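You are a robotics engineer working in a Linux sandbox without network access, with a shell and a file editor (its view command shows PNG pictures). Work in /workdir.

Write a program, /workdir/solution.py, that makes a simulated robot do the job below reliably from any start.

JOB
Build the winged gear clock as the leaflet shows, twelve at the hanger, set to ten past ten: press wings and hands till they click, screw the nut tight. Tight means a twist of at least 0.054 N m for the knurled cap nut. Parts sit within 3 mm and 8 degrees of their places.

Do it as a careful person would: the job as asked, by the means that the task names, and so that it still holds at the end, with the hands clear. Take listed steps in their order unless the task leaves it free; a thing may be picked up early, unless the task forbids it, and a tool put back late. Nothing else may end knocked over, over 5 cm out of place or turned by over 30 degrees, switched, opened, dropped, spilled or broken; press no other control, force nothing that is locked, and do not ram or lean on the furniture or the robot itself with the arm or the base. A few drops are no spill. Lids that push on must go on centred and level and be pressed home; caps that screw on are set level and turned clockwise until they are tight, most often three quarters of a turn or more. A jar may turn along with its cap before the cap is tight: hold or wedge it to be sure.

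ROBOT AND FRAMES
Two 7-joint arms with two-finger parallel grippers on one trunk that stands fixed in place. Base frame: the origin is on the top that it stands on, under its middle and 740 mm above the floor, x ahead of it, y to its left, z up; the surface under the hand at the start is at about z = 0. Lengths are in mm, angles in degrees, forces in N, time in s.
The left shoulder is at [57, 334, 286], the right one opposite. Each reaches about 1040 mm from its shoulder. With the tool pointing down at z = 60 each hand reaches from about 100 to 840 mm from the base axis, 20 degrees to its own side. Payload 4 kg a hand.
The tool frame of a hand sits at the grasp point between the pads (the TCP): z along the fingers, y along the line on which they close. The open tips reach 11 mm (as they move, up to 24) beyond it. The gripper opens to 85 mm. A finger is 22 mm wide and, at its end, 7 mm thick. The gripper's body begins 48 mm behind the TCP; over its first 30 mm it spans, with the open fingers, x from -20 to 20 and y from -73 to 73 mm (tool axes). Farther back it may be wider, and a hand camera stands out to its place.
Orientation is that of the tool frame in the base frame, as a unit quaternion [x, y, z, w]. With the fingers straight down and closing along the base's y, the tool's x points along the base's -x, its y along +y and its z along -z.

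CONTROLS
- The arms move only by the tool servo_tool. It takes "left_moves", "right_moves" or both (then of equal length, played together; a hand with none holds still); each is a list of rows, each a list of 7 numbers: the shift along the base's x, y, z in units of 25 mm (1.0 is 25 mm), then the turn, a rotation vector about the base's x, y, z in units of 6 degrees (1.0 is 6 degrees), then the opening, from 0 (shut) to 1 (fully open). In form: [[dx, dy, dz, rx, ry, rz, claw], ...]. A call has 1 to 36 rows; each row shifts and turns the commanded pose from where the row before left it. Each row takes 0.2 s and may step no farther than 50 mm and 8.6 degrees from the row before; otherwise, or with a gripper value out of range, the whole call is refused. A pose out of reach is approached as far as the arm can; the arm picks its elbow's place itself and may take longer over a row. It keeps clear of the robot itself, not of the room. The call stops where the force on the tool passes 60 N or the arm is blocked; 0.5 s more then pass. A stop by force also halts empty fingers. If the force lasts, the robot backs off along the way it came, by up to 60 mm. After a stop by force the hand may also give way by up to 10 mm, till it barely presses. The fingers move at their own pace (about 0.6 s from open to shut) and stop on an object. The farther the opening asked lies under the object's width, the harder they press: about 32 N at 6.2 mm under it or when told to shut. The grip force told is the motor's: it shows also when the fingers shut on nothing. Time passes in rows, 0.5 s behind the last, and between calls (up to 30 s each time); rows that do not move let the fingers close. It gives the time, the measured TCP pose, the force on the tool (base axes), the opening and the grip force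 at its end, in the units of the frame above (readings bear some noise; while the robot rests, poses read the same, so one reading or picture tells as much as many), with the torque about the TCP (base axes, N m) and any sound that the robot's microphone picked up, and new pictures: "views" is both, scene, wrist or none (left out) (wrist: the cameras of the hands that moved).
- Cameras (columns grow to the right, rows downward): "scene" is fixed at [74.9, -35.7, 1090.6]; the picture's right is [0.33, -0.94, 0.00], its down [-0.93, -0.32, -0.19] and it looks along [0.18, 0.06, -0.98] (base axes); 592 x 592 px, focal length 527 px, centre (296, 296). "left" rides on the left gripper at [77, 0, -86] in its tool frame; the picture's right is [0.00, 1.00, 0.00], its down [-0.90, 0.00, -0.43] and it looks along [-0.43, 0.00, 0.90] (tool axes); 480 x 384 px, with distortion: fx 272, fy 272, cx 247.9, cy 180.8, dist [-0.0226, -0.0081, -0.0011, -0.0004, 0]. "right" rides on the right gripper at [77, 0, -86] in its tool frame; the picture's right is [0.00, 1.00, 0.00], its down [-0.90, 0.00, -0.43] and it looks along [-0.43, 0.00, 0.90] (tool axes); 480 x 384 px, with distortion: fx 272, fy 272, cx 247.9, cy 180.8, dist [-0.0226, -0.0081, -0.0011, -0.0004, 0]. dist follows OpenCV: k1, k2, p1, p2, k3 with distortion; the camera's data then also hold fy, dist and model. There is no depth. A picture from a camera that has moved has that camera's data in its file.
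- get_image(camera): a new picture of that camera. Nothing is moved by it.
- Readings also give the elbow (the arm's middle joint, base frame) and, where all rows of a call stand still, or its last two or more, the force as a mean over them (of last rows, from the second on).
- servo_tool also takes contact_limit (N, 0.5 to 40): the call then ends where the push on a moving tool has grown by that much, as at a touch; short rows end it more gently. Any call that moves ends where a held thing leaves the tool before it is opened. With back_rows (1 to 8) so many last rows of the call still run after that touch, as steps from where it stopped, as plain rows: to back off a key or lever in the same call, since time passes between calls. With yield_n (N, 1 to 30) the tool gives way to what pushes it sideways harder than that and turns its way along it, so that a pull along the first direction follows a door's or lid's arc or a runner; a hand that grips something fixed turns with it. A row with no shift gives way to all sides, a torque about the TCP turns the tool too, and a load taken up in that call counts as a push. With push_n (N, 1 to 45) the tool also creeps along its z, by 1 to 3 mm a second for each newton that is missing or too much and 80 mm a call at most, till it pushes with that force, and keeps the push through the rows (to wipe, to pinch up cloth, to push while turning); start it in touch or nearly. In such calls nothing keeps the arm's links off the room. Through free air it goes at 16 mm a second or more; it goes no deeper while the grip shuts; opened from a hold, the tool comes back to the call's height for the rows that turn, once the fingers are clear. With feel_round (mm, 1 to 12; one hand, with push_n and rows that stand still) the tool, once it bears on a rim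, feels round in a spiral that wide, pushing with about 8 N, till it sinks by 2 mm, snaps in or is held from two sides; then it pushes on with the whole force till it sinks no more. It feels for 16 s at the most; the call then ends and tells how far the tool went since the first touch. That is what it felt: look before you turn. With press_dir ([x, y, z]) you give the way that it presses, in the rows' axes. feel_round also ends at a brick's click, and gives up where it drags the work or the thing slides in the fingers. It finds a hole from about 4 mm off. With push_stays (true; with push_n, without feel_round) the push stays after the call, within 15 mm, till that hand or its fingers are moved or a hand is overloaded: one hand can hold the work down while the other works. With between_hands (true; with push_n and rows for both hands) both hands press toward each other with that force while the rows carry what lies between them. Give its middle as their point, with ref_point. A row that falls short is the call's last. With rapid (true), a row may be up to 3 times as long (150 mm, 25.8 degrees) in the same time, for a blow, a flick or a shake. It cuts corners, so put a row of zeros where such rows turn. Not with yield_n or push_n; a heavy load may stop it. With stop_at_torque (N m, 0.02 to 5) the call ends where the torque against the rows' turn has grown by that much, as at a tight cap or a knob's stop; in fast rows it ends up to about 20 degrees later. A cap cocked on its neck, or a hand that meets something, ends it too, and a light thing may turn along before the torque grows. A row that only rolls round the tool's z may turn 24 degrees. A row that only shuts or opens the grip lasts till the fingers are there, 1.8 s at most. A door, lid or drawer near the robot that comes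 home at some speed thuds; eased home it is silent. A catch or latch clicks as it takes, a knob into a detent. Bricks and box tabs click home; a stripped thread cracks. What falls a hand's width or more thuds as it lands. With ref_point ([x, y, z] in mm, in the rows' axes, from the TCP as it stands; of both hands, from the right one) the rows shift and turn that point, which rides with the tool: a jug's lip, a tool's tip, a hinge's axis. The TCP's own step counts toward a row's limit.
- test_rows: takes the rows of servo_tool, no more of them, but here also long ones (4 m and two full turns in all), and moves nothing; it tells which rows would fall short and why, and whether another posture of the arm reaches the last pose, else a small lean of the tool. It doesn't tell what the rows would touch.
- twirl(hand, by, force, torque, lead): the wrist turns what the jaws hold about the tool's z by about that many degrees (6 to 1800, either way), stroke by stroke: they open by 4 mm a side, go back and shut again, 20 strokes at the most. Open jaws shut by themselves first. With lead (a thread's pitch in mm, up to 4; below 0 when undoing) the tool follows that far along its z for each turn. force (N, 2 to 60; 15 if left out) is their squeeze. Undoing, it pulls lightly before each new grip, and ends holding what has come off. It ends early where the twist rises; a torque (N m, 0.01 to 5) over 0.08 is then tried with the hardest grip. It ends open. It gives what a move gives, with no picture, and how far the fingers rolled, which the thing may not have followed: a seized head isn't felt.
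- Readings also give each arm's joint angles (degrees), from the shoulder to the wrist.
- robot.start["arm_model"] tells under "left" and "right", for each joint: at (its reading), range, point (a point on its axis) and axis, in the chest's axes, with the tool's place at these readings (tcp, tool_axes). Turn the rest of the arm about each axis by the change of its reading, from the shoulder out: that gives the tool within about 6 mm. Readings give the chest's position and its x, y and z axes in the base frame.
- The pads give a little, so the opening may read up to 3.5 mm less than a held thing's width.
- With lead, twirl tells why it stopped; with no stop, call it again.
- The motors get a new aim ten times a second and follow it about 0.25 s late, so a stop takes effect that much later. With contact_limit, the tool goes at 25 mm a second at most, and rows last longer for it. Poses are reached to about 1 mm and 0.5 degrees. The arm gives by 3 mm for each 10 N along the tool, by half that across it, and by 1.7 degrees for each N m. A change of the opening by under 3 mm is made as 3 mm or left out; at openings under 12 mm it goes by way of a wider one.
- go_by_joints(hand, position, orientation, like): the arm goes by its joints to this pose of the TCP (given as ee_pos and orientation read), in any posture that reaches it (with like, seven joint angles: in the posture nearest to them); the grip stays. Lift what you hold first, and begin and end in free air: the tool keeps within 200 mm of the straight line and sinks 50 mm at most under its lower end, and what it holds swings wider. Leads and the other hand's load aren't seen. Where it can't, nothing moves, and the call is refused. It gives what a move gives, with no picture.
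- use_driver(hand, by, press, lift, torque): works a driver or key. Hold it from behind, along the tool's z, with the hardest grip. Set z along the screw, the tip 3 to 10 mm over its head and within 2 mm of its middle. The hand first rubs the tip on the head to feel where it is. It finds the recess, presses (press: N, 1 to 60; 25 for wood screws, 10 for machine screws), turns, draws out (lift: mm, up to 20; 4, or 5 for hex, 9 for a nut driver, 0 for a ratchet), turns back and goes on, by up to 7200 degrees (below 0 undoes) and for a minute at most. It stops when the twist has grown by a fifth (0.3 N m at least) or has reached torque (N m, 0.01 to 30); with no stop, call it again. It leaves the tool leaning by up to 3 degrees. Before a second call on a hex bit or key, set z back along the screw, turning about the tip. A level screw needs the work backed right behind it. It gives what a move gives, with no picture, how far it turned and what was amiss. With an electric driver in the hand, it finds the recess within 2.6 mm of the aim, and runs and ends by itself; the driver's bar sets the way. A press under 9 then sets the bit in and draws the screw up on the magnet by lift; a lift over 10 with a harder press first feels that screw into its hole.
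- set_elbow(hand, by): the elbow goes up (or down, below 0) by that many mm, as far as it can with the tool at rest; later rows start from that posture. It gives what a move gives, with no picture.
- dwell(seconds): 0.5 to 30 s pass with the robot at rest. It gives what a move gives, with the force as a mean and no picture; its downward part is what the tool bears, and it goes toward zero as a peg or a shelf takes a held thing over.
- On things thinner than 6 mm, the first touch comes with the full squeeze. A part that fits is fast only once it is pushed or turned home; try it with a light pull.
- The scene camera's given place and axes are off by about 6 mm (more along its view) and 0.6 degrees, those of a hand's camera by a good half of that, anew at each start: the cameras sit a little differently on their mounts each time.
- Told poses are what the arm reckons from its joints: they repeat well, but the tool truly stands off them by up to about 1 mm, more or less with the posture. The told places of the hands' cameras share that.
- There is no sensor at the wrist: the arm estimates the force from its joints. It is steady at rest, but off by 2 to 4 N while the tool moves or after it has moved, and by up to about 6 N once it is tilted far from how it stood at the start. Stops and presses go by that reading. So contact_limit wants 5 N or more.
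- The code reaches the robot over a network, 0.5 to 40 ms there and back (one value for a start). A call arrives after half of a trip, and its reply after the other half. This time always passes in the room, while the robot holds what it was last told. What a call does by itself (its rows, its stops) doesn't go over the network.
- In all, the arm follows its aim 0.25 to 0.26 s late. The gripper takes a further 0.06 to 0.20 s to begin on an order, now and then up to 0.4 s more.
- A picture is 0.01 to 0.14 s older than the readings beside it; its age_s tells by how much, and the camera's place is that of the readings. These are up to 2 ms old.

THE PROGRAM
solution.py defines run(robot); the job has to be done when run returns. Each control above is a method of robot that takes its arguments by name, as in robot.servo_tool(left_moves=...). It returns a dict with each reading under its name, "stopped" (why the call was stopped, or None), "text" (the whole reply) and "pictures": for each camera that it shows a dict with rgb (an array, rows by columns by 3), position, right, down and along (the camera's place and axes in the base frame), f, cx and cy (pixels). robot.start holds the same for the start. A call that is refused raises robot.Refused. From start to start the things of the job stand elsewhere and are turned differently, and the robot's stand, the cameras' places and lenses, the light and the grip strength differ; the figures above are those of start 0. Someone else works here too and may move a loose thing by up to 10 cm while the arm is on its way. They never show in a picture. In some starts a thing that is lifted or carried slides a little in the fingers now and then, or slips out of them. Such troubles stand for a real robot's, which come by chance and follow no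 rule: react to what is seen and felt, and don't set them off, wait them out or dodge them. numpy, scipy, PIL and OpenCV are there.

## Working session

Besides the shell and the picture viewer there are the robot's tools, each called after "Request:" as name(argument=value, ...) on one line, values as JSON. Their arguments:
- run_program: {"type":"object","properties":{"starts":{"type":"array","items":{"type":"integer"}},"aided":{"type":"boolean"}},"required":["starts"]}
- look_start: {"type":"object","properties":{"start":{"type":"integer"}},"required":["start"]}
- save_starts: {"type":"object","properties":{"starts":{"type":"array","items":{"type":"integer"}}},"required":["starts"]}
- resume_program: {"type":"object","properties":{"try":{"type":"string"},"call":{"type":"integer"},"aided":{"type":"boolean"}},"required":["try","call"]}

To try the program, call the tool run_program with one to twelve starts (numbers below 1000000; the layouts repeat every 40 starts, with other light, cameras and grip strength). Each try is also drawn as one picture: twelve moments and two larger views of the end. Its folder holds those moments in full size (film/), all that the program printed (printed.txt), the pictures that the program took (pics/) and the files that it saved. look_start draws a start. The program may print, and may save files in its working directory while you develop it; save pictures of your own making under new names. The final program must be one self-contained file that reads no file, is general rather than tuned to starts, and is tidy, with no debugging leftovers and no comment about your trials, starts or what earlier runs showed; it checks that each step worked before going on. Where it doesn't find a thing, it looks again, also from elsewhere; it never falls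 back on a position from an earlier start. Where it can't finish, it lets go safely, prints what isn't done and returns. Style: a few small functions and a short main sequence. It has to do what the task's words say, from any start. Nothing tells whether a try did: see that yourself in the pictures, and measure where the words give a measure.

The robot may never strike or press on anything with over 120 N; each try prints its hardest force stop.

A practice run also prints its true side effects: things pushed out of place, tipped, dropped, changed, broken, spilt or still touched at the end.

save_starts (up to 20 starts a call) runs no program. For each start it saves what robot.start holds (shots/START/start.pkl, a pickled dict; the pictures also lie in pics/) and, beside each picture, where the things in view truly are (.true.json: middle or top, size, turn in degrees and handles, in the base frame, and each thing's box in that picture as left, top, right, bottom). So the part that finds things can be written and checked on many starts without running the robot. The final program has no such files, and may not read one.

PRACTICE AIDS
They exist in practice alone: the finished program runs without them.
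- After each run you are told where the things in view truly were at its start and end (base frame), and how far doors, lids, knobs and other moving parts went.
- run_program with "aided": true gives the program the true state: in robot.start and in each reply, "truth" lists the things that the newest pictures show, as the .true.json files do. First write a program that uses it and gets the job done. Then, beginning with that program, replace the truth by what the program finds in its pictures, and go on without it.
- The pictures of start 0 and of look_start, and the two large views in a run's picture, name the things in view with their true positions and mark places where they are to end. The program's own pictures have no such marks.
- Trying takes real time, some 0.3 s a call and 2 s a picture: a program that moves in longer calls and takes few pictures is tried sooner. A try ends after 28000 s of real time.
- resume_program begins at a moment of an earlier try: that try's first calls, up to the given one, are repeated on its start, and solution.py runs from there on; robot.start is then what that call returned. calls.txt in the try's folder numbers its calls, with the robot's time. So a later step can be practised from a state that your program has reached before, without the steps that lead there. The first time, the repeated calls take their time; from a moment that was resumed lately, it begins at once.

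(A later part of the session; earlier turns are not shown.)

```bash
cd /workdir; cat src/a_base.py src/d_arm.py src/e_plan.py
```

```text
"""Builds the winged gear clock with two arms and their hand cameras."""
import contextlib
import copy
import functools
import itertools
import operator

import cv2
import numpy as np
from scipy.spatial import ConvexHull, cKDTree
from scipy.spatial.transform import Rotation

# ---------------------------------------------------------------- frames (4 x 4 matrices; mm and degrees)

UP = np.array([0.0, 0.0, 1.0])


def frame(at=(0, 0, 0), turn=(0, 0, 0)):
    """Frames from origins and rotation vectors; either may be a stack."""
    at, turn = np.broadcast_arrays(np.asarray(at, float), np.asarray(turn, float))
    out = np.zeros(at.shape[:-1] + (4, 4))
    out[..., :3, :3] = Rotation.from_rotvec(np.radians(turn).reshape(-1, 3)).as_matrix().reshape(at.shape + (3,))
    out[..., :3, 3], out[..., 3, 3] = at, 1
    return out


def spin(angle, axis=2):
    return frame(turn=np.multiply.outer(angle, np.eye(3)[axis]))


def moved(pose, by):
    """The pose shifted along the base's axes."""
    return frame(by) @ pose


def apply(pose, points):
    return np.asarray(points, float) @ np.swapaxes(pose[..., :3, :3], -1, -2) + pose[..., None, :3, 3]


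def origin(pose):
    return pose[..., :3, 3]


def turn_of(pose):
    return Rotation.from_matrix(pose[..., :3, :3]).as_rotvec(degrees=True)


def yaw_of(pose):
    return np.degrees(np.arctan2(pose[..., 1, 0] - pose[..., 0, 1], pose[..., 0, 0] + pose[..., 1, 1]))


def tilt_of(pose):
    return np.degrees(np.arccos(np.clip(pose[..., 2, 2], -1, 1)))


def lean_of(pose):
    """The shortest turn that takes the base's z to the pose's z."""
    return turn_of(pose @ spin(-yaw_of(pose)))


def wrap(angle, period=360):
    return (angle + period / 2) % period - period / 2


def unit(v):
    return v / (length(v)[..., None] + 1e-9)


def length(v):
    return np.linalg.norm(v, axis=-1)


def polar(radius, angle):
    angle = np.radians(angle)
    return np.stack([radius * np.cos(angle), radius * np.sin(angle)], -1)


def combinations(*choices):
    """Every way to pick one value of each choice, as one array for each choice."""
    return np.reshape(np.meshgrid(*choices), (len(choices), -1))


inv, first = np.linalg.inv, operator.itemgetter(0)
DOWN = spin(180, 1)


# ---------------------------------------------------------------- arms

UPPER_ARM, FOREARM, HAND, JAWS = 420.8, 314.4, 309.5, 85.0
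CARRY_CLEARANCE, SWING_HEIGHT = 80, 140
FINGER_TIPS = combinations((-11, 11), (-50, 50), 24).T
CAMERA = frame((77, 0, -86), (0, -25.5, 0)) @ spin(90)


class Setback(Exception):
    """A step did not work; it may be tried again."""


class Arm:
    """One arm, kept in the posture with the elbow up, so that it stays off the walls."""

    def __init__(self, robot, side):
        self.robot, self.side = robot, side
        self.sign = 1 if side == "left" else -1
        self.shoulder = np.add(robot.start["chest position"], robot.start["arm_model"][side]["point"][0]) + 128.3 * UP
        self.mount = np.eye(4)
        self.opening, self.sounds, self.load = JAWS, "", FINGER_TIPS
        self.read(robot.start)
        self.aim = self.pose
        self.park = self.outward(0, 330, 480) if side == "left" else self.outward(-70, 300, 400)

    def read(self, reply):
        self.pose = frame(reply[self.side + "_ee_pos"],
                          Rotation.from_quat(reply[self.side + "_orientation"]).as_rotvec(degrees=True))
        self.width, self.joints = reply[self.side + "_gripper_width"], reply[self.side + "_joint angles"]
        self.sounds += str(reply.get("heard") or "")
        return reply

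    @property
    def holding(self):
        return self.load is not FINGER_TIPS

    def view(self):
        reply = self.robot.get_image(camera=self.side)
        self.sounds += str(reply.get("heard") or "")
        return View(reply["pictures"][self.side], self)

    def posture(self, pose):
        """The joint angles, near enough, that bring the tool to the pose, and the wrist's distance."""
        wrist = origin(pose) - HAND * pose[..., :3, 2] - self.shoulder
        span, bearing = length(wrist), np.degrees(np.arctan2(wrist[..., 1], wrist[..., 0]))

        def corner(a, b, c):
            return np.degrees(np.arccos(np.clip((a * a + b * b - c * c) / (2 * a * b), -1, 1)))

        lift = np.degrees(np.arccos(wrist[..., 2] / span)) - corner(UPPER_ARM, span, FOREARM)
        elbow = 180 - corner(UPPER_ARM, FOREARM, span)
        local = spin(-bearing) @ pose
        bend = np.degrees(np.arctan2(local[..., 0, 2], local[..., 2, 2])) % 360 - lift - elbow
        roll = 180 - yaw_of(local @ DOWN) % 360
        return np.stack([-self.sign * bearing, lift, 0 * lift, elbow, 0 * lift, bend, self.sign * roll], -1), span

    def strain(self, pose):
        """How awkward the pose is for the arm; infinite where it is out of reach."""
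        joints, span = self.posture(pose)
        bearing = np.radians(-self.sign * joints[..., 0])
        aside = np.degrees(np.abs(pose[..., 1, 2] * np.cos(bearing) - pose[..., 0, 2] * np.sin(bearing)))
        bend, roll = np.abs(joints[..., 5]), np.abs(joints[..., 6]) + aside * 30 / (np.abs(joints[..., 5]) + 20)
        fine = (span > 254) & (span < 722) & (bend < 110) & (roll < 155) & (np.abs(joints[..., 0]) < 115)
        return np.where(fine, (roll / 155) ** 4 + (aside / 30) ** 2 + np.exp((254 - span) / 15)
                        + np.exp((span - 722) / 25), np.inf)

    def rows(self, poses):
        """Rows that lead from the present aim through the poses."""
        rows, last = [], self.aim
        for pose in poses:
            shift, turn = origin(pose) - origin(last), turn_of(pose @ inv(last))
            count = int(max(length(shift) / 45, length(turn) / 8.4)) + 1
            rows += [np.r_[shift / count / 25, turn / count / 6, self.opening / JAWS].tolist()] * count
            last = pose
        return rows

    def move(self, *poses, opening=None, **options):
        """Leads the tool through the poses; tells whether nothing stopped it."""
        self.opening = self.opening if opening is None else float(np.clip(opening, 0, JAWS))
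        rows = self.rows(poses or [self.aim])
        self.aim = poses[-1] if poses else self.aim
        for start in range(0, len(rows), 36):
            reply = self.read(self.robot.servo_tool(**{self.side + "_moves": rows[start:start + 36]}, **options))
            if reply["stopped"] or "push_n" in options:
                self.aim = self.pose
                break
        return not reply["stopped"]

    def rise(self, by):
        return self.move(moved(self.aim, by * UP))

    def reach(self, goal, opening=None):
        """Moves straight to the goal through free air, and makes sure that it gets there."""
        for _ in range(3):
            if not self.move(goal, goal, opening=opening):
                break
            if length(origin(self.pose) - origin(goal)) < 2.5 and length(turn_of(self.pose @ inv(goal))) < 2:
                return
            self.aim = self.pose
        raise Setback("the arm stopped on its way")

    def feel(self, goal, limit=6):
        """Moves straight to the goal, but stops at a touch; returns how far short of the goal that was."""
        way = unit(origin(goal) - origin(self.aim))
        if self.move(goal, contact_limit=limit):
            return 0
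        short = (origin(goal) - origin(self.pose)) @ way
        self.aim = moved(goal, -short * way)
        return short

    def push(self, force, **options):
        self.move(*[self.aim] * 6, push_n=force, press_dir=[0, 0, -1], **options)

    def swing(self, goal):
        """Goes by the joints to the goal, in the elbow-up posture."""
        self.read(self.robot.go_by_joints(hand=self.side, position=origin(goal).tolist(),
                                          orientation=Rotation.from_matrix(goal[:3, :3]).as_quat().tolist(),
                                          like=self.posture(goal)[0].tolist()))
        self.aim = self.pose
        if length(origin(self.pose) - origin(goal)) > 10:
            raise Setback("the arm stopped on its way")

    def route(self, start, goal, stride):
        """Poses on the straight way to the goal, bent round the shoulder, that unwind the wrist evenly."""
        ends = start, goal
        rolls = [self.sign * self.posture(pose)[0][6] for pose in ends]
        leans = [lean_of(pose @ DOWN) for pose in ends]
        count = int(max(length(origin(goal) - origin(start)), 2 * abs(rolls[1] - rolls[0])) / stride) + 1
        poses = []
        for share in np.arange(1, count) / count:
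            def between(a, b):
                return a + share * (b - a)

            pose = frame(between(*map(origin, ends)), between(*leans))
            wrist = origin(pose) + HAND * pose[:3, 2] - self.shoulder
            out = np.sqrt(max(0, 258 ** 2 - wrist[2] ** 2)) - length(wrist[:2])
            pose = moved(pose, unit(wrist * [1, 1, 0]) * max(0, out))
            poses.append(pose @ spin(np.degrees(np.arctan2(wrist[1], wrist[0])) + 180 - between(*rolls)) @ DOWN)
        return poses + [goal]

    def aloft(self, pose):
        """The pose, raised till the fingers and what they hold pass over everything."""
        lack = CARRY_CLEARANCE - apply(pose, self.load)[:, 2].min() if self.holding else SWING_HEIGHT - pose[2, 3]
        return moved(pose, max(0, lack) * UP)

    def travel(self, goal, opening=None):
        """Up, across, and down to the goal. A load goes straight and low; the empty hand goes by the joints."""
        start, over = self.aloft(self.aim), self.aloft(goal)
        if self.holding:
            if not self.move(start, start, *map(self.aloft, self.route(start, over, 130))):
                raise Setback("the arm stopped on its way")
            if abs(self.joints[2]) > 20:
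                self.read(self.robot.set_elbow(hand=self.side, by=150))
        else:
            if start[2, 3] > self.aim[2, 3] + 3:
                self.move(start)
            for pose in self.route(start, over, 350):
                self.swing(self.aloft(pose))
        self.reach(goal, opening)

    def twirl(self, by, torque):
        """Screws on what lies between the fingers; tells whether the twist rose to the torque."""
        reply = self.read(self.robot.twirl(hand=self.side, by=by, force=15, torque=torque, lead=0.8))
        self.aim, self.opening = self.pose, self.width
        return "rose" in str(reply["stopped"])

    def outward(self, bearing, reach, height):
        """The pose with the fingers down and the wrist unwound, at a bearing from the shoulder."""
        return frame(np.r_[self.shoulder[:2] + polar(reach, bearing), height]) @ spin(bearing + 180) @ DOWN


# ---------------------------------------------------------------- choosing poses

CAMERA_AND_WRIST = np.array([[(20, -25, -130), (105, 25, -68)], [(-45, -45, -360), (45, 45, -78)]])
PLAY = 10


def skin(boxes, margin):
    """Points on the boxes, grown by the margin, and by more the farther they are from the finger tips."""
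    clouds = []
    for low, high in boxes:
        back = (boxes[0, 1, 2] - high[2]) / 20
        grow = margin * np.array([1 + back, 1 + back, back])
        low, high = low - grow, high + grow
        points = combinations(*(np.linspace(a, b, int(7 * (b - a) / max(high - low)) + 2) for a, b in zip(low, high))).T
        clouds.append(points[((points == low) | (points == high)).any(1)])
    return np.float32(np.vstack(clouds))


class Room:
    """The room that a hand needs while its fingers go from one opening to the other."""

    def __init__(self, opening, shut):
        boxes = np.vstack([gripper_boxes(opening, shut), CAMERA_AND_WRIST])
        self.tips = combinations((-12, 12), (-opening / 2 - 8, opening / 2 + 8), finger_drop(shut)).T
        self.tight, self.wide = skin(boxes, 1.2), skin(boxes, 3.5)

    def crowding(self, poses, relief):
        """A cost for coming near to things; infinite where the hand would touch one."""
        tight, wide = (relief.gap(apply(np.float32(poses), cloud)).min(-1) for cloud in (self.tight, self.wide))
        return np.where(tight > 1, 0.5 * (2.2 - tight).clip(0) + 0.7 * (wide < 0), np.inf)


def cheapest(rough, rest):
    """The least of the rough costs plus the rest, which takes long to work out, and its index."""
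    order, best = np.argsort(rough)[:np.isfinite(rough).sum()], (np.inf, 0)
    for start in range(0, min(len(order), 12000), 100):
        some = order[start:start + 100]
        if rough[some[0]] + 0.2 > best[0]:
            break
        best = min(best, *zip(rough[some] + rest(some), some))
    return best


def lean_in(grasps):
    """By how much the tool is turned from the part's axis, about the line on which the fingers close."""
    return np.degrees(np.arctan2(grasps[..., 2, 0], -grasps[..., 2, 2]))


@functools.cache
def list_grasps(part, handle):
    """Tool poses in the part's frame that pinch its handle and clear the rest of it, and a cost for each."""
    drop = finger_drop(handle.width)
    leans = np.array([0, 8, 16, 24, 36, 50, 65, 80, 95, 105, 115, 125, 135, 145, 170])
    lean, shift, depth = combinations(np.r_[leans, -leans[1:]], (0, 4, -4, 6, -6, 8, -8, 11, -11), np.arange(-2, 7.5))
    pinches = spin(lean, 1) @ DOWN @ frame(np.c_[shift, 0 * shift, depth - drop])
    line = apply(inv(pinches), np.outer(np.arange(0.25, handle.height, 0.5) - handle.height / 2, UP))
    held = ((np.abs(line[..., 0]) < 10) & (line[..., 2] < drop - 1)).sum(1) / 2
    costs = 7 / (held + 0.1) + np.abs(shift) / 12 + (handle is not part.hub) * (7 - depth) / 2
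    grasps, costs = (handle.frames[:, None] @ pinches[held > 2]).reshape(-1, 4, 4), np.tile(costs[held > 2], len(handle.frames))
    fingers, gaps = skin(gripper_boxes(handle.width + PLAY, handle.width + 2), 1), -np.inf
    for held_up in frame((400, 0, 300), [(0, 0, 0), (180, 0, 0)]):
        own = Relief([apply(held_up, part.points[length(part.points[:, :2]) > handle.radius])])
        gaps = np.maximum(gaps, np.concatenate([own.gap(apply(np.float32(held_up @ some), fingers[fingers[:, 2] > 10])).min(1)
                                                for some in np.array_split(grasps, 50)]))
    return grasps[gaps > 1], (costs + 0.5 * (2.2 - gaps).clip(0))[gaps > 1]


def seat_poses(plaque, part, grasps):
    """Tool poses that put the part on its seat, for each grasp, and their costs."""
    lean = np.abs(lean_in(grasps))
    allowed = (lean < 5) & (length(origin(grasps)[:, :2]) < 3.5) if part.kind == "nut" else lean < 30
    seats = plaque.pose @ part.seat @ spin(np.arange(part.symmetry) * 360 / part.symmetry)
    return seats[:, None] @ grasps, np.where(allowed & (part.handle is part.hub), lean / 15, np.inf)


def stand_poses(spots, part, grasps, lean):
    """Tool poses that set the part down on the spots, as upright as the tool may lean, and their costs."""
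    tools = spin(lean_in(grasps).clip(-lean, 64), 1) @ DOWN
    poses = tools @ inv(grasps)
    lowest = apply(poses, part.corners)[..., 2].min(1)
    floor = np.minimum(lowest, apply(tools, [(x, 0, finger_drop(part.handle.width)) for x in (-13, 13)])[..., 2].min(1) - 1.6)
    tools = moved(tools, -np.c_[apply(poses, [part.middle])[:, 0, :2], floor])
    places = frame(spots)[:, None] @ spin(np.arange(0, 360, 45))
    return places.reshape(-1, 1, 4, 4) @ tools, (tilt_of(poses) / 25) ** 2 + 6 * (tilt_of(poses) > 77) + (lowest - floor) / 4
```

```bash
cd /workdir; cat src/f_bench.py
```

```text
# ---------------------------------------------------------------- the bench

class Bench:
    """The arms, what they have seen of the things before them, and where they can go."""

    def __init__(self, robot):
        self.robot, self.arms = robot, [Arm(robot, "left"), Arm(robot, "right")]
        self.parts = make_parts()
        self.ring = next(part for part in self.parts if part.kind == "ring")
        self.plaque, self.leaflet, self.boards = make_plaque(self.parts), make_leaflet(), [make_board(), make_board()]

    def things(self, *but):
        return [thing for thing in (self.plaque, self.leaflet, *self.boards, *self.parts)
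                if thing.pose is not None and thing not in but]

    def loose(self):
        return [part for part in self.parts if not part.seated]

    def missing(self):
        return [part for part in self.parts if part.pose is None]

    def relief(self, *but):
        disc = grid(70, 70, 2)[length(grid(70, 70, 2)) < 70]
        robot = [raised(disc + at, 500) for at in [(0, 0)] + [arm.shoulder[:2] for arm in self.arms]]
        return Relief([apply(thing.pose, thing.top) for thing in self.things(*but)] + robot)

    def other(self, arm):
        return self.arms[arm is self.arms[0]]

    def use(self, arm):
        """Makes way for the arm."""
        other, self.arm = self.other(arm), arm
        if length(origin(other.aim) - origin(other.park)) > 10:
            other.travel(other.park)
        return arm

    def hush(self):
        for arm in self.arms:
            arm.sounds = ""

    def clicked(self):
        return any("snap" in arm.sounds for arm in self.arms)

    def let_go(self, part):
        """Lowers what the hand still holds till it touches, opens the hand and lifts it clear."""
        arm = self.arm
        arm.aim = arm.pose
        if arm.holding and arm.width > 5:
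            arm.feel(moved(arm.aim, -apply(arm.aim, arm.load)[:, 2].min() * UP))
        arm.move(opening=max(arm.width, part.handle.width + PLAY))
        arm.load = FINGER_TIPS
        arm.move(arm.aloft(arm.aim))

    def stand_back(self):
        for arm in self.arm, self.other(self.arm):
            with contextlib.suppress(Setback, self.robot.Refused):
                arm.travel(arm.park)

    def awkwardness(self, arm, poses):
        """A cost for tool poses that strain the arm, slant, or come near the other hand or the wall."""
        wrist = origin(poses) - HAND * poses[..., :3, 2]
        wall = max(self.arms[0].shoulder[1] + 95, *(board.pose[1, 3] + 260 for board in self.boards))
        cost = arm.strain(poses) + (tilt_of(poses @ DOWN) / 30) ** 2
        cost += (np.maximum(wrist[..., 1] + 50, poses[..., 1, 3] + 100) - wall).clip(0) / 8
        return np.where(length((wrist - origin(self.other(arm).park))[..., :2]) > 170, cost, np.inf)

    def hindrance(self, arm, poses, room, relief):
        """A cost for tool poses near things; infinite where the way up from them is out of reach."""
        way_up = moved(poses, np.multiply.outer(np.outer((0.5, 1), (SWING_HEIGHT - poses[:, 2, 3]).clip(0)), UP))
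        return np.where(np.isfinite(arm.strain(way_up)).all(0), room.crowding(poses, relief), np.inf)

    def best_pose(self, poses, costs, room, arms=None, but=()):
        """The arm, and the one of the tool poses, that cost least."""
        relief, choices = self.relief(*but), []
        for arm in arms or self.arms:
            rough = costs + self.awkwardness(arm, poses) + 0.5 * (arm is not self.arm) + RANDOM.uniform(0, 0.1, len(poses))
            choices.append((*cheapest(rough, lambda some: self.hindrance(arm, poses[some], room, relief)), arm))
        cost, index, arm = min(choices, key=first)
        if cost == np.inf:
            raise Setback("the place is out of reach")
        return self.use(arm), poses[index]

    # ------------------------------------------------------------ looking

    def look(self, target, distance, count=2, arm=None, along=None):
        """Views of the target by one arm, each from another side; the first looks along that direction, if it can."""
        yaw, pitch, roll, farther = combinations(range(0, 360, 15), (0, 12, -12, 24, -24), (0, 15, -15, 28, -28), (1, 1.2, 1.5))
        poses = spin(yaw) @ spin(pitch, 1) @ spin(roll, 0) @ DOWN
        sights = (poses @ CAMERA)[:, :3, 2]
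        poses = moved(poses, target - (distance * farther)[:, None] * sights - origin(poses @ CAMERA))
        costs = (np.abs(pitch) + np.abs(roll)) / 20 + 6 * (farther - 1) + 20 * (poses[:, 2, 3] < 70)
        wish, views = 0 if along is None else 6 * (1 - sights @ along), []
        for _ in range(count):
            arm, pose = self.best_pose(poses, costs + wish, Room(JAWS + 20, JAWS - 20), arm and [arm])
            arm.travel(pose, None if arm.holding else JAWS)
            views.append(arm.view())
            costs, wish = costs + 10 * ramp(sights @ views[-1].pose[:3, 2], 0.87, 0.95), 0
        return views

    def prepare(self):
        """Brings the arms into their posture, adjusts the cameras and finds all things."""
        for arm in self.arms:
            arm.move(moved(arm.aim, (min(0, 380 - arm.aim[0, 3]), 0, 400 - arm.aim[2, 3])))
        for arm in reversed(self.arms):
            arm.swing(arm.park)
        views = self.survey()
        for arm in reversed(self.arms):
            views += self.adjust(arm)
        self.sift(views, [np.zeros(3)])

    def sweep(self, shift):
        """Views of the whole table from high up."""
        views = []
        for arm, (outer, inner) in zip(self.arms, ((330, 40), (-560, -260))):
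            for x, y, pitch in (310, outer, 0), (440, outer, 12), (440, inner, 12), (310, inner, 0):
                self.use(arm).travel(frame((x, y + shift, 260)) @ spin(180) @ spin(pitch, 1) @ DOWN)
                views.append(arm.view())
        return views

    def survey(self):
        """Finds the plaque, the boards and the leaflet, and returns the views."""
        views = []
        for shift in 0, -80:
            views += self.sweep(shift)
            self.plaque.pose, score = find_plaque(self.plaque, views, (100, -420), (500, 320))
            scores, seeds = [score], strewn((200, -700, 0, 60), (450, 600, 0, 120), 60000)
            for thing in self.boards:
                thing.pose, score = search(thing, views, seeds, FLAT * 4, 2)
                scores, seeds = scores + [score], seeds[length(origin(seeds) - origin(thing.pose)) > 250]
            seeds = strewn((500, -450, 0, -110), (720, 350, 0, -70), 40000)
            self.leaflet.pose, score = search(self.leaflet, views, seeds, FLAT * 4, 2)
            if min(scores + [score]) > 0.25:
                return views
        raise Setback("the plaque, the boards and the leaflet are not all in sight")

    def adjust(self, arm):
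        """Learns how the arm's camera sits, and returns the views that this took."""
        for _ in range(3):
            arm.mount = np.eye(4)
            views = self.look(origin(self.plaque.pose) + 20 * UP, 215, 4, arm)
            self.plaque.pose, _ = find_plaque(self.plaque, views[-2:], *self.around_plaque())
            calibrate(arm, self.plaque, views)
            if min(match(self.plaque.edges, self.plaque.pose[None], [view])[0] for view in views) > 0.35:
                return views
        raise Setback("the camera could not be adjusted")

    def around_plaque(self):
        return origin(self.plaque.pose)[:2] - 130, origin(self.plaque.pose)[:2] + 130

    def see_plaque(self, views):
        """Follows the plaque and what is on it in the views, or else from higher up; tells whether the views showed it."""
        plaque, last = self.plaque, self.plaque.pose
        plaque.edges = np.vstack([plaque_edges()] + [placed(part.edges[::3], inv(last) @ part.pose) if part.seated else part.socket
                                                     for part in self.parts])
        pose, score = track_plaque(plaque, [view.without(set(self.loose()) - set(self.missing())) for view in views])
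        stayed = found = score > 0.2 and length(origin(pose - last)) < 7 and abs(yaw_of(inv(last) @ pose)) < 5
        for distance in 260, 350:
            if not found:
                pose, score = find_plaque(plaque, self.look(origin(last), distance, 2, self.arm), *self.around_plaque())
                found = score > 0.22
        if not found:
            raise Setback("the plaque is not in sight")
        plaque.pose = pose
        for part in self.parts:
            if part.seated:
                part.pose = pose @ inv(last) @ part.pose
        return stayed

    def recognise(self, views, spot):
        """Works out which small parts lie at the spot, and how."""
        support, sightings = self.relief(self.leaflet, *self.loose()), []
        for part in self.loose():
            if part.colour:
                here = part.pose is not None and length((part.place - spot)[:2]) < part.size + 5
                pose, score = fit_lying(part, views, part.place if here else spot, support)
                part.pose = None if here else part.pose
                score -= 0.05 * sum(length(apply(pose, [part.middle])[0] - miss) < 8 for miss in part.misses)
                if (part.pose is None or score > part.score - 0.05) and is_whole(part, pose, views):
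                    sightings.append((score + 0.05 * (part.pose is None), score, part, pose))
        for _, score, part, pose in sorted(sightings, key=first, reverse=True):
            taken = cKDTree(np.vstack([apply(other.pose, other.points) for other in self.things(part)]) * (1, 1, 0.5))
            shared = (taken.query(apply(pose, part.points) * (1, 1, 0.5))[0] < 4).mean()
            if score > (0.12 if part.handled else 0.18) + 0.15 * shared:
                part.pose, part.score = pose, score

    def see_ring(self, views, low, high):
        views = [view.without(self.things(self.ring)) for view in views]
        pose, score = fit_ring(self.ring, views, strewn((*low, 0, 0), (*high, 20, 360), 16000))
        self.ring.pose = pose if score > 0.24 else None

    def sift(self, views, tried):
        """Takes a close look at what the views show besides the known things, until no part is missing."""
        low, high = (100, min(board.pose[1, 3] for board in self.boards) - 220), (600, 700)
        if self.ring.pose is None:
            self.see_ring(views, low, high)
        for _ in range(4 + 2 * len(self.missing())):
            spots = np.vstack([view.without(self.things()).spots() for view in views])
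            spots = spots[((spots[:, :2] > low) & (spots[:, :2] < high)).all(1)]
            spots[:, 3] -= 0.1 * ramp(spots[:, 0], 480, 540) + 0.2 * (cKDTree(tried).query(spots[:, :3])[0] < 20)
            if not any(part.colour for part in self.missing()) or spots[:, 3].max(initial=0) < 0.26:
                return
            tried.append(spots[spots[:, 3].argmax(), :3])
            try:
                self.recognise(self.look(tried[-1], 175), tried[-1])
            except Setback:
                continue

    def hunt(self, part, near):
        """Looks for a missing part near a place first, and then all over the table."""
        tried, part.handled = [np.zeros(3)], True
        ys = [board.pose[1, 3] for board in self.boards]
        places = [near, *(board.place for board in self.boards), self.plaque.place]
        for place in places + list(combinations((230, 430), np.linspace(min(ys) - 80, max(ys) + 80, 5), 0).T):
            if part.pose is None:
                with contextlib.suppress(Setback):
                    self.sift(self.look(place * (1, 1, 0), 270), tried)
        return part.pose is not None

    def confirm(self, part, arm):
        """Looks closely at where the part was last seen, also from low down if it may have tipped; returns the views."""
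        place, tipped = part.place, 45 < tilt_of(part.pose) < 150
        views = self.look(place, 175 if part.colour else 250, 2, arm)
        for way in (1, -1) if part.colour and (tipped or part.handled) else ():
            views += self.look(place, 160, 1, self.arm, unit(way * part.pose[:3, 2 * tipped] - UP))
        if part is self.ring:
            self.see_ring(views, place[:2] - 30, place[:2] + 30)
        else:
            self.recognise(views, place)
        if part.pose is None:
            part.misses.append(place)
            self.hunt(part, place)
            raise Setback("it lay elsewhere")
        return views

    def misfit(self, part, views):
        """The part's pose in the frame of its seat, or None if it does not show there."""
        seat = self.plaque.pose @ part.seat
        if part is self.ring:
            pose, score = fit_ring(part, views, seat @ strewn((-3, -3, 0, 0), (3, 3, 2, 360), 2000))
        else:
            seeds = seat @ strewn((-2, -2, -5 * (part.kind == "nut"), 0), (2, 2, 3, 360), 8000)
            pose, score = search(part, views, seeds, FREE * 0.7, 1, part.colour)
        return inv(seat) @ pose if score > 0.15 and is_whole(part, pose, views) else None

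    # ------------------------------------------------------------ planning

    def free_spots(self, part):
        """A few level, empty spots between the boards; best those that both arms reach."""
        relief, box = self.relief(part), np.ones((2 * int(max(part.size + 8, 32)),) * 2)
        ys = sorted(board.pose[1, 3] for board in self.boards)
        spots = combinations(np.arange(180, 460, 10), np.arange(ys[0], ys[1], 10), 0).T
        high, low = (extreme(relief.heights, box)[relief.cells(spots)] for extreme in (cv2.dilate, cv2.erode))
        spots[:, 2] = high
        costs = high - low + high / 20 + length(spots - (330, 0, 0)) / 200 + RANDOM.uniform(0, 0.2, len(spots))
        for arm in self.arms:
            costs += 4 * ramp(np.abs(length(spots[:, :2] - arm.shoulder[:2]) - 480), 140, 260)
        chosen = []
        for _ in range(3):
            chosen.append(spots[costs.argmin()])
            costs += 100 * (length(spots - chosen[-1]) < 60)
        return np.array(chosen)

    def best_move(self, part, arm, grasps, costs, to_seat, held=False):
        """The cheapest way to take the part and put it on its seat or on a free spot: cost, grasp and the part's last pose."""
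        room, relief = Room(part.handle.width + PLAY, part.handle.width + 2), self.relief(part)

        def rough(poses):
            clear = relief.gap(apply(poses, room.tips)).min(-1) > 1
            return np.where(clear & (poses[..., 2, 2] < -0.4), self.awkwardness(arm, poses), np.inf)

        def rest(some):
            picking = 0 if held else self.hindrance(arm, part.pose @ grasps[some % len(grasps)], room, relief)
            return picking + self.hindrance(arm, ends[some], room, relief)

        if not held:
            costs = costs + rough(part.pose @ grasps) + RANDOM.uniform(0, 0.2, len(grasps))
            best = np.argsort(costs)[:5000]
            grasps, costs = grasps[best], costs[best]
        if to_seat:
            ends, tolls = seat_poses(self.plaque, part, grasps)
        else:
            ends, tolls = stand_poses(self.free_spots(part), part, grasps, 60 if part.kind == "wing" else 41)
        totals, ends = (costs + tolls + rough(ends)).ravel(), ends.reshape(-1, 4, 4)
        cost, index = cheapest(totals, rest)
        grasp = grasps[index % len(grasps)]
        return cost, grasp, ends[index] @ inv(grasp)

    def plan(self, part):
        """The arm (None if neither can), the grasp, and the part's pose on the plaque (None if it must be set down first)."""
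        part.handle, best = part.rim if tilt_of(part.pose) > 100 else part.hub, (np.inf, None, None, None)
        for to_seat, toll in (True, 0), (False, 7):
            for arm in self.arm, self.other(self.arm):
                if best[0] > toll + 2:
                    cost, grasp, end = self.best_move(part, arm, *list_grasps(part, part.handle), to_seat)
                    move = cost + toll + 0.7 * (arm is not self.arm), arm, grasp, inv(self.plaque.pose) @ end if to_seat else None
                    best = min(best, move, key=first)
        return best[1:]
```

```bash
cd /workdir; cat src/b_shapes.py; cat cond.sh t44.py t45.py t46.py
```

```text
# ---------------------------------------------------------------- shapes
# An edge sample is a row: point, tangent, the normals of its two faces, and how well it shows when both are seen.

def arc(radius, start=0, end=360, at=(0, 0), step=1.8):
    return at + polar(radius, np.linspace(start, end, int(np.radians(abs(end - start)) * radius / step) + 3))


def edge(path, height, facing=1, step=2.0, crease=0.5):
    """Samples of a top (facing 1) or bottom edge; the body lies to the left of the path."""
    rows, path = [], np.asarray(path, float)
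    for a, b in zip(path, path[1:]):
        count, (dx, dy) = max(1, round(length(b - a) / step)), unit(b - a)
        rows += [[*(a + (b - a) * (k + 0.5) / count), height, dx, dy, 0, 0, 0, facing, dy, -dx, 0, crease]
                 for k in range(count)]
    return np.array(rows)


def mark(path, height, facing=1, step=2.0):
    """Samples of a line that shows whenever its face does."""
    return edge(path, height, facing, step) * np.r_[np.ones(9), np.zeros(4)]


def slab(path, bottom, top, step=2.0, crease=0.5):
    return np.vstack([edge(path, top, 1, step, crease), edge(path, bottom, -1, step, crease)])


def flanks(radius, bottom, top, ribs=0.0):
    """Samples of the outline that an upright cylinder shows from any side."""
    return np.array([[*polar(radius, angle), z, *UP, *polar(1, angle - 12), 0, *polar(1, angle + 12), 0, ribs]
                     for angle in range(0, 360, 24) for z in np.arange(bottom + 1.5, top - 1, 2.5)])


def hub(radius, bottom, top):
    return np.vstack([edge(arc(radius), top, crease=0.7), flanks(radius, bottom, top)])


def mirrored(rows):
    return rows * np.r_[np.tile((-1, 1, 1), 4), 1]


def placed(rows, pose):
    return np.c_[apply(pose, rows[:, :3]), (rows[:, 3:12].reshape(-1, 3) @ pose[:3, :3].T).reshape(-1, 9), rows[:, 12]]


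def grid(half_x, half_y, step):
    return np.mgrid[-half_x:half_x + 0.1:step, -half_y:half_y + 0.1:step].reshape(2, -1).T


def raised(points, height):
    return np.c_[points, np.broadcast_to(height, len(points))]


def gear_edges(radius, teeth, spokes):
    corners = np.arange(4 * teeth + 1)
    rows = [slab(polar(radius - 2.4 * np.isin(corners % 4, (0, 3)), corners * 90 / teeth), 0, 3, 3), hub(7, 3, 12),
            mark(arc(2.3, step=1.2), 12), mark(arc(2.3, step=1.2), 0, -1)]
    for start, end in itertools.pairwise(np.linspace(0, 360, spokes + 1)):
        window = [polar(8, end - 10.5), *arc(radius - 5, end - 7.2, start + 7.2, step=3), polar(8, start + 10.5)]
        rows.append(slab(window, 0, 3, 3))
    return np.vstack(rows)


def hand_edges(radius, bore, blade):
    side = slab(blade, 0, 1.8, crease=0)
    return np.vstack([side, mirrored(side), hub(radius, 0, 8), edge(arc(radius, 110, 430), 0, -1, crease=0.3),
                      mark(arc(bore), 8), mark(arc(bore), 0, -1)])


def wing_edges():
    trailing = [(4.6, -7), (10.2, -10), (15.2, -11.5), (19.3, -11.3), (23.7, -9.8), (28.2, -7.3), (32.7, -3.5),
                (37.2, 1), (41.5, 6.8), (45, 13.2), (47.9, 20.2), (51.9, 29), (56.9, 44)]
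    leading = [(55.6, 45.5), (45.9, 40.8), (28.4, 33.1), (20.6, 29.9), (14.8, 26.7), (9.9, 22.2), (5.1, 15.9), (2.2, 9)]
    rib = [(6.2, 10), (12.6, 19.9), (16.6, 23.3), (21.6, 25.8), (29.6, 29.6), (51.5, 41.6)]
    feathers = [(12.2, -0.7, 19.6, -10.7), (15.2, 1.2, 24, -9.4), (18.6, 3.1, 28.6, -6.8), (22.4, 5.7, 33, -2.8),
                (26.9, 8.8, 37.7, 1.9), (31.8, 12, 41.6, 7.6), (36.9, 15.6, 45, 13.6), (41.4, 20.4, 47.8, 20.7),
                (15.6, 10.6, 20.7, 4), (19, 13, 25, 6.1), (22.9, 15.9, 28.6, 9), (27.1, 18.2, 33, 12.5),
                (31.4, 20.4, 37.1, 16.1), (35.4, 23.8, 40.3, 20.7)]
    sides = [line + side * unit(line[1] - line[0])[::-1] * (1, -1)
             for line in np.reshape(feathers, (-1, 2, 2)) for side in (-1.35, 1.35)]
    return np.vstack([slab(trailing, 1.5, 2.5, crease=0), slab(leading, 1.5, 2.7, crease=0), mark(rib, 3.2), hub(7.4, 3, 11.2),
                      edge(arc(7.6), 0, -1), mark(arc(2.3, step=1), 0, -1)] + [mark(line, 2.7, step=3.5) for line in sides])


def nut_edges():
    return np.vstack([edge(arc(8.8), 11.6, crease=0), mark(arc(7.6), 13), flanks(8.8, 0, 12, 0.6), edge(arc(8.8), 0, -1),
                      mark(arc(2.6, step=0.8), 0, -1)])


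def ring_edges():
    strokes = {"I": [(0, 0)], "V": [(0, -3.6), (0, 3.6)], "X": [(-3.5, 3.5), (3.5, -3.5)]}
    rows = [slab(arc(76, step=4), 0, 11, 5), slab(arc(58, 360, 0, step=4), 0, 11, 5)]
    for hour, numeral in enumerate("XII I II III IV V VI VII VIII IX X XI".split()):
        widths = np.array([3.5 if letter == "I" else 8 for letter in numeral])
        for letter, middle in zip(numeral, np.cumsum(widths) - widths / 2 - widths.sum() / 2):
            for (foot, head), side in itertools.product(strokes[letter], (middle - 0.7, middle + 0.7)):
                rows.append(mark(apply(spin(-30 * hour), [(side + foot, 62, 0), (side + head, 73, 0)])[:, :2], 11, step=3.5))
    return np.vstack(rows)


def plaque_edges():
    outline = [*arc(85.85, -90, -10.7, step=4), *arc(21.85, -90, 90, (96, 6), 2), *arc(85.85, 19, 83, step=4)]
    side = np.vstack([slab(outline, 2, 16.3, 3, 0), edge(arc(10, -40, 90, (0, 94), 2), 10, crease=0)])
    return np.vstack([side, mirrored(side)])


class Thing:
    """Something to be found: its edges, points on its top, the patches that it hides, and its pose once seen."""

    def __init__(self, name, edges, top=None, patches=None):
        self.name, self.edges, self.pose = name, edges, None
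        self.points = edges[:, :3]
        self.top = self.points if top is None else top
        self.patches = [self.points] if patches is None else patches
        self.middle = (self.points.min(0) + self.points.max(0)) / 2
        self.size = length(self.points - self.middle).max()

    @property
    def place(self):
        return apply(self.pose, [self.middle])[0]


class Handle:
    """Where a part can be pinched: the width and height there, frames at its middle with y across it,
    and the radius beyond which the fingers must keep off the part."""

    def __init__(self, width, height, frames, radius):
        self.width, self.height, self.frames, self.radius = width, height, frames, radius


class Part(Thing):
    """A part with its hub (width, height), its seat on the plaque, and how far it sinks onto that.
    The socket is what shows of the seat while that is empty; the rim is a handle for turning the part over."""

    def __init__(self, name, edges, colour, hub, seat, sink, socket=(), rim=None, symmetry=1, band=0, patches=None):
        super().__init__(name, edges, patches=patches)
        self.kind, self.colour, self.band = name.split()[1], colour, band
        self.seat, self.sink, self.symmetry = seat, sink, symmetry
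        self.socket = placed(np.reshape(socket, (-1, 13)), seat)
        turn, flip = combinations(np.arange(0, 360, 10), (0, 180) if band else 0)
        self.hub = self.handle = Handle(*hub, spin(turn) @ frame((0, band, hub[1] / 2)) @ spin(flip), band + hub[0] / 2 + 0.5)
        self.rim = rim or self.hub
        self.corners = self.points[ConvexHull(self.points).vertices]
        self.corners = self.corners[::len(self.corners) // 50 + 1]
        self.in_hub = length(self.points[:, :2]) < self.hub.radius
        self.clicks = self.kind in ("wing", "hand")
        self.handled = self.seated = self.fast = False
        self.score, self.bumps, self.misses = 0, 0, []


def post(at, radius, bottom, top):
    return np.vstack([raised(arc(radius, at=at, step=radius / 2), z) for z in (bottom, top)])


def make_board():
    outline = [(-100, -140), (100, -140), (100, 140), (-100, 140), (-100, -140)]
    return Thing("board", slab(outline, 0, 8, 10), raised(grid(100, 140, 2), 8), [])


def make_leaflet():
    """A card with a row of pictures that leans back; the room kept free round it is wider than the card."""
    lines = [[(-210, 0), (210, 0)]] + [[(x, 0), (x, 160)] for x in (-210, -201, -100.5, 0, 100.5, 201, 210)]
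    dials = [arc(52, 0, 140, (-155, 28), 8), arc(51, 0, 180, (-50, 30), 8), arc(23, at=(50, 68), step=8), arc(25, at=(150, 64), step=8)]
    face, room = np.vstack([mark(path, 0, step=8) for path in lines + dials]), grid(220, 100, 2)
    return Thing("leaflet", placed(face, frame((0, -96, 0)) @ spin(62, 0)),
                 raised(room, np.minimum(280, (102 - np.abs(room[:, 1])) * 3.1)))


def make_plaque(parts):
    plan = grid(118, 104, 1)
    wood = (length(plan) < 86) | (length(np.c_[np.maximum(np.abs(plan[:, 0]) - 96, 0), plan[:, 1] - 6]) < 22)
    heights = np.where(length(plan) < 56.5, 22.0, 18.0 * wood)
    for part in parts:
        heights[length(plan - origin(part.seat)[:2]) < 2.5] = part.seat[2, 3] + 11
    for radius, height in (7, 39), (4, 47), (3, 64):
        heights[length(plan) <= radius] = height
    pins = [post(origin(part.seat)[:2], 4, 18, part.seat[2, 3] + part.sink) for part in parts]
    return Thing("plaque", np.vstack([plaque_edges()] + [part.socket for part in parts]), raised(plan, heights)[heights > 0],
                 pins + [post((0, 0), 8, 21, 39), post((0, 94), 11, 4, 12)])


def make_gear(name, colour, radius, teeth, spokes, pin, height):
    return Part(name, gear_edges(radius, teeth, spokes), colour, (14, 12), frame((*polar(*pin), height)), 11,
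                mark(arc(radius, step=3), 21 - height, step=3),
                Handle(2 * radius - 1, 3, spin(np.arange(0, 360, 10)) @ frame(1.5 * UP), radius + 1), spokes or teeth)


def make_wing(name, edges, side):
    return Part(name, edges, "grey", (16, 12), frame((98 * side, 6, 18)), 7, hub(2.3, 0, 5.5),
                Handle(16, 12, spin(10 * side + np.array([0, 180])) @ frame(6 * UP), 13))


def make_parts():
    """The parts in the leaflet's order; the plaque's y points to the hanger."""
    hour = hand_edges(9, 4.2, [(2, 9), (1.7, 28.5), (6, 32.3), (0, 46.5)])
    minute = hand_edges(7.5, 3.2, [(2.5, 7.5), (2.1, 58), (0, 67)])
    sectors = [np.array([(*polar(r, start + turn), z) for r in (58, 77) for turn in (0, 10, 20) for z in (0, 11)])
               for start in range(0, 360, 20)]
    return [make_gear("steel gear", "grey", 16, 16, 4, (36, -90), 22),
            make_gear("copper gear", "red", 19, 18, 5, (34, 30), 22),
            make_gear("brass gear", "gold", 22, 22, 6, (32, 150), 22),
            Part("numeral ring", ring_edges(), None, (18, 11), frame((0, 0, 18)), 4, slab(arc(56.95, step=4), 2.6, 3, 5, 0),
                 band=67, patches=sectors),
            make_wing("left wing", mirrored(wing_edges()), -1),
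            make_wing("right wing", wing_edges(), 1),
            make_gear("black gear", "dark", 13, 12, 0, (40, -50), 26),
            make_gear("verdigris gear", "green", 15, 14, 4, (36, 95), 26),
            Part("hour hand", hour, "dark", (18, 8), frame((0, 0, 39)) @ spin(55), 25),
            Part("minute hand", minute, "dark", (15, 8), frame((0, 0, 47)) @ spin(-60), 17),
            Part("cap nut", nut_edges(), "gold", (18, 13), frame((0, 0, 60.5)), 3.5, symmetry=12)]


class Relief:
    """How high the things stand over the table, by the millimetre."""

    def __init__(self, clouds):
        self.heights = np.zeros((900, 2000), np.float32)
        for cloud in clouds:
            np.maximum.at(self.heights, self.cells(cloud), np.float32(cloud[:, 2]))
        self.heights = cv2.dilate(self.heights, np.ones((3, 3)))

    @staticmethod
    def cells(points):
        return (points[..., 0] + 0.5).astype(int).clip(0, 899), (points[..., 1] + 1000.5).astype(int).clip(0, 1999)

    def gap(self, points):
        """How far each point is above what stands under it."""
        return points[..., 2] - self.heights[self.cells(points)]
#!/bin/bash
# cond.sh RUN : events that are out of the ordinary
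grep -v "travel #\|see_plaque #[0-9]* 0\.[1-9][0-9] \[[^M]*$\|fit_held\|  take $\|put_on $\|move #\|recognise\|plan #\|see_ring" /workdir/runs/$1/printed.txt | cut -c1-${2:-170}
import pickle,sys,numpy as np
from dev import wrap
want={'hour hand':55,'minute hand':-60,'left wing':0,'right wing':0}
for run in sys.argv[1:]:
    L=pickle.load(open(f'runs/{run}/log.pkl','rb'))['log']; print(run); T={}
    o={k:[] for k in want}
    for i,l in enumerate(L):
        T.update({t['name']:t for t in l['truth']})
        for t in l['truth']:
            n=t['name']
            if n in want and (l['name'].startswith(n+'/put_on') or n in l['seated']):
                e=int(wrap(t['yaw']-T['clock plaque']['yaw']-want[n])); tag=l['name'].split('/')[-1][:4] if l['name'].startswith(n) else l['name'][:3]+':'
                if l['name'].startswith(n) or not o[n] or abs(e-o[n][-1][1])>1: o[n].append((tag,e,i,t['centre'][2]))
    for n in want: print('  ',n[:6],' '.join('%s%+d'%(a,b) for a,b,i,z in o[n]))
import re,sys,glob,collections
S=collections.defaultdict(list)
for f in sorted(glob.glob('runs/%s*/printed.txt'%sys.argv[1])):
    st=f.split('start')[1].split('/')[0]; part=None; o=''
    for l in open(f):
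        m=re.search(r'=========== (.*)',l)
        if m: part=m[1]; S[part].append(st+':')
        if not part: continue
        e=''
        if re.search(r' take $',l): e='T'
        elif 'set_down' in l: e='S'
        elif 'FEEL' in l: e='f'
        elif 'HEARD snap' in l: e='!'
        elif 'HEARD' in l: e='~'
        elif re.search(r' press $',l): e='P'
        elif 'turn_true' in l: e='R'
        elif ' hunt ' in l: e='H'
        elif ' drag ' in l: e='D'
        elif 'MOVED' in l: e='M'
        elif "'push_n'" in l and 'nut' not in part: e='p'+re.search(r"'push_n': (\d+)",l)[1]
        elif 'misfit' in l and ('wing' in part or 'hand' in part):
            m=re.search(r'\[ *(\S+) +(\S+) +(\S+) *\] tilt',l); e='(z%s)'%m[3] if m else '(None)'
        elif l.startswith(part): e='{'+l.split(': ')[1].strip()[:22]+'}'
        S[part][-1]+=e
for k,v in S.items(): print(k,' '.join(v))
import re,sys,glob,collections
S=collections.defaultdict(list); stops=collections.Counter()
for f in sorted(glob.glob('runs/%s*/printed.txt'%sys.argv[1])):
    st=f.split('start')[1].split('/')[0]; part=None; L=open(f).read().split('\n'); ctx=''
    for i,l in enumerate(L):
        m=re.search(r'=========== (.*)',l)
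        if m: part=m[1]
        m=re.search(r' (take|put_on|press|screw|set_down|turn_true|drag) $',l)
        if m: ctx=m[1]
        if 'STOPPED' in l: stops[ctx+': '+re.sub(r'row \d+|left|right|\d+','',l.split('STOPPED')[1])[:90]]+=1
        m=re.search(r"'contact_limit': 6\} (touch)? off \[ *(\S+) +(\S+) +(\S+) *\]",l)
        if m and ctx=='put_on':
            nxt=' '.join(L[i+1:i+3]); f=re.search(r'first touch: \[(.*?)\]',nxt)
            S[part.split()[-1] if 'hand' not in part else part].append('%.1f%s'%(float(m[4])-3,'!' if 'snap' in L[i-1] else '')+('f[%s]'%f[1].replace(' ','') if f else ''))
for k,v in S.items(): print(k,' '.join(sorted(v,key=lambda s:float(re.match(r'-?[\d.]+',s)[0]))))
for k,v in stops.items(): print(v,k)
```

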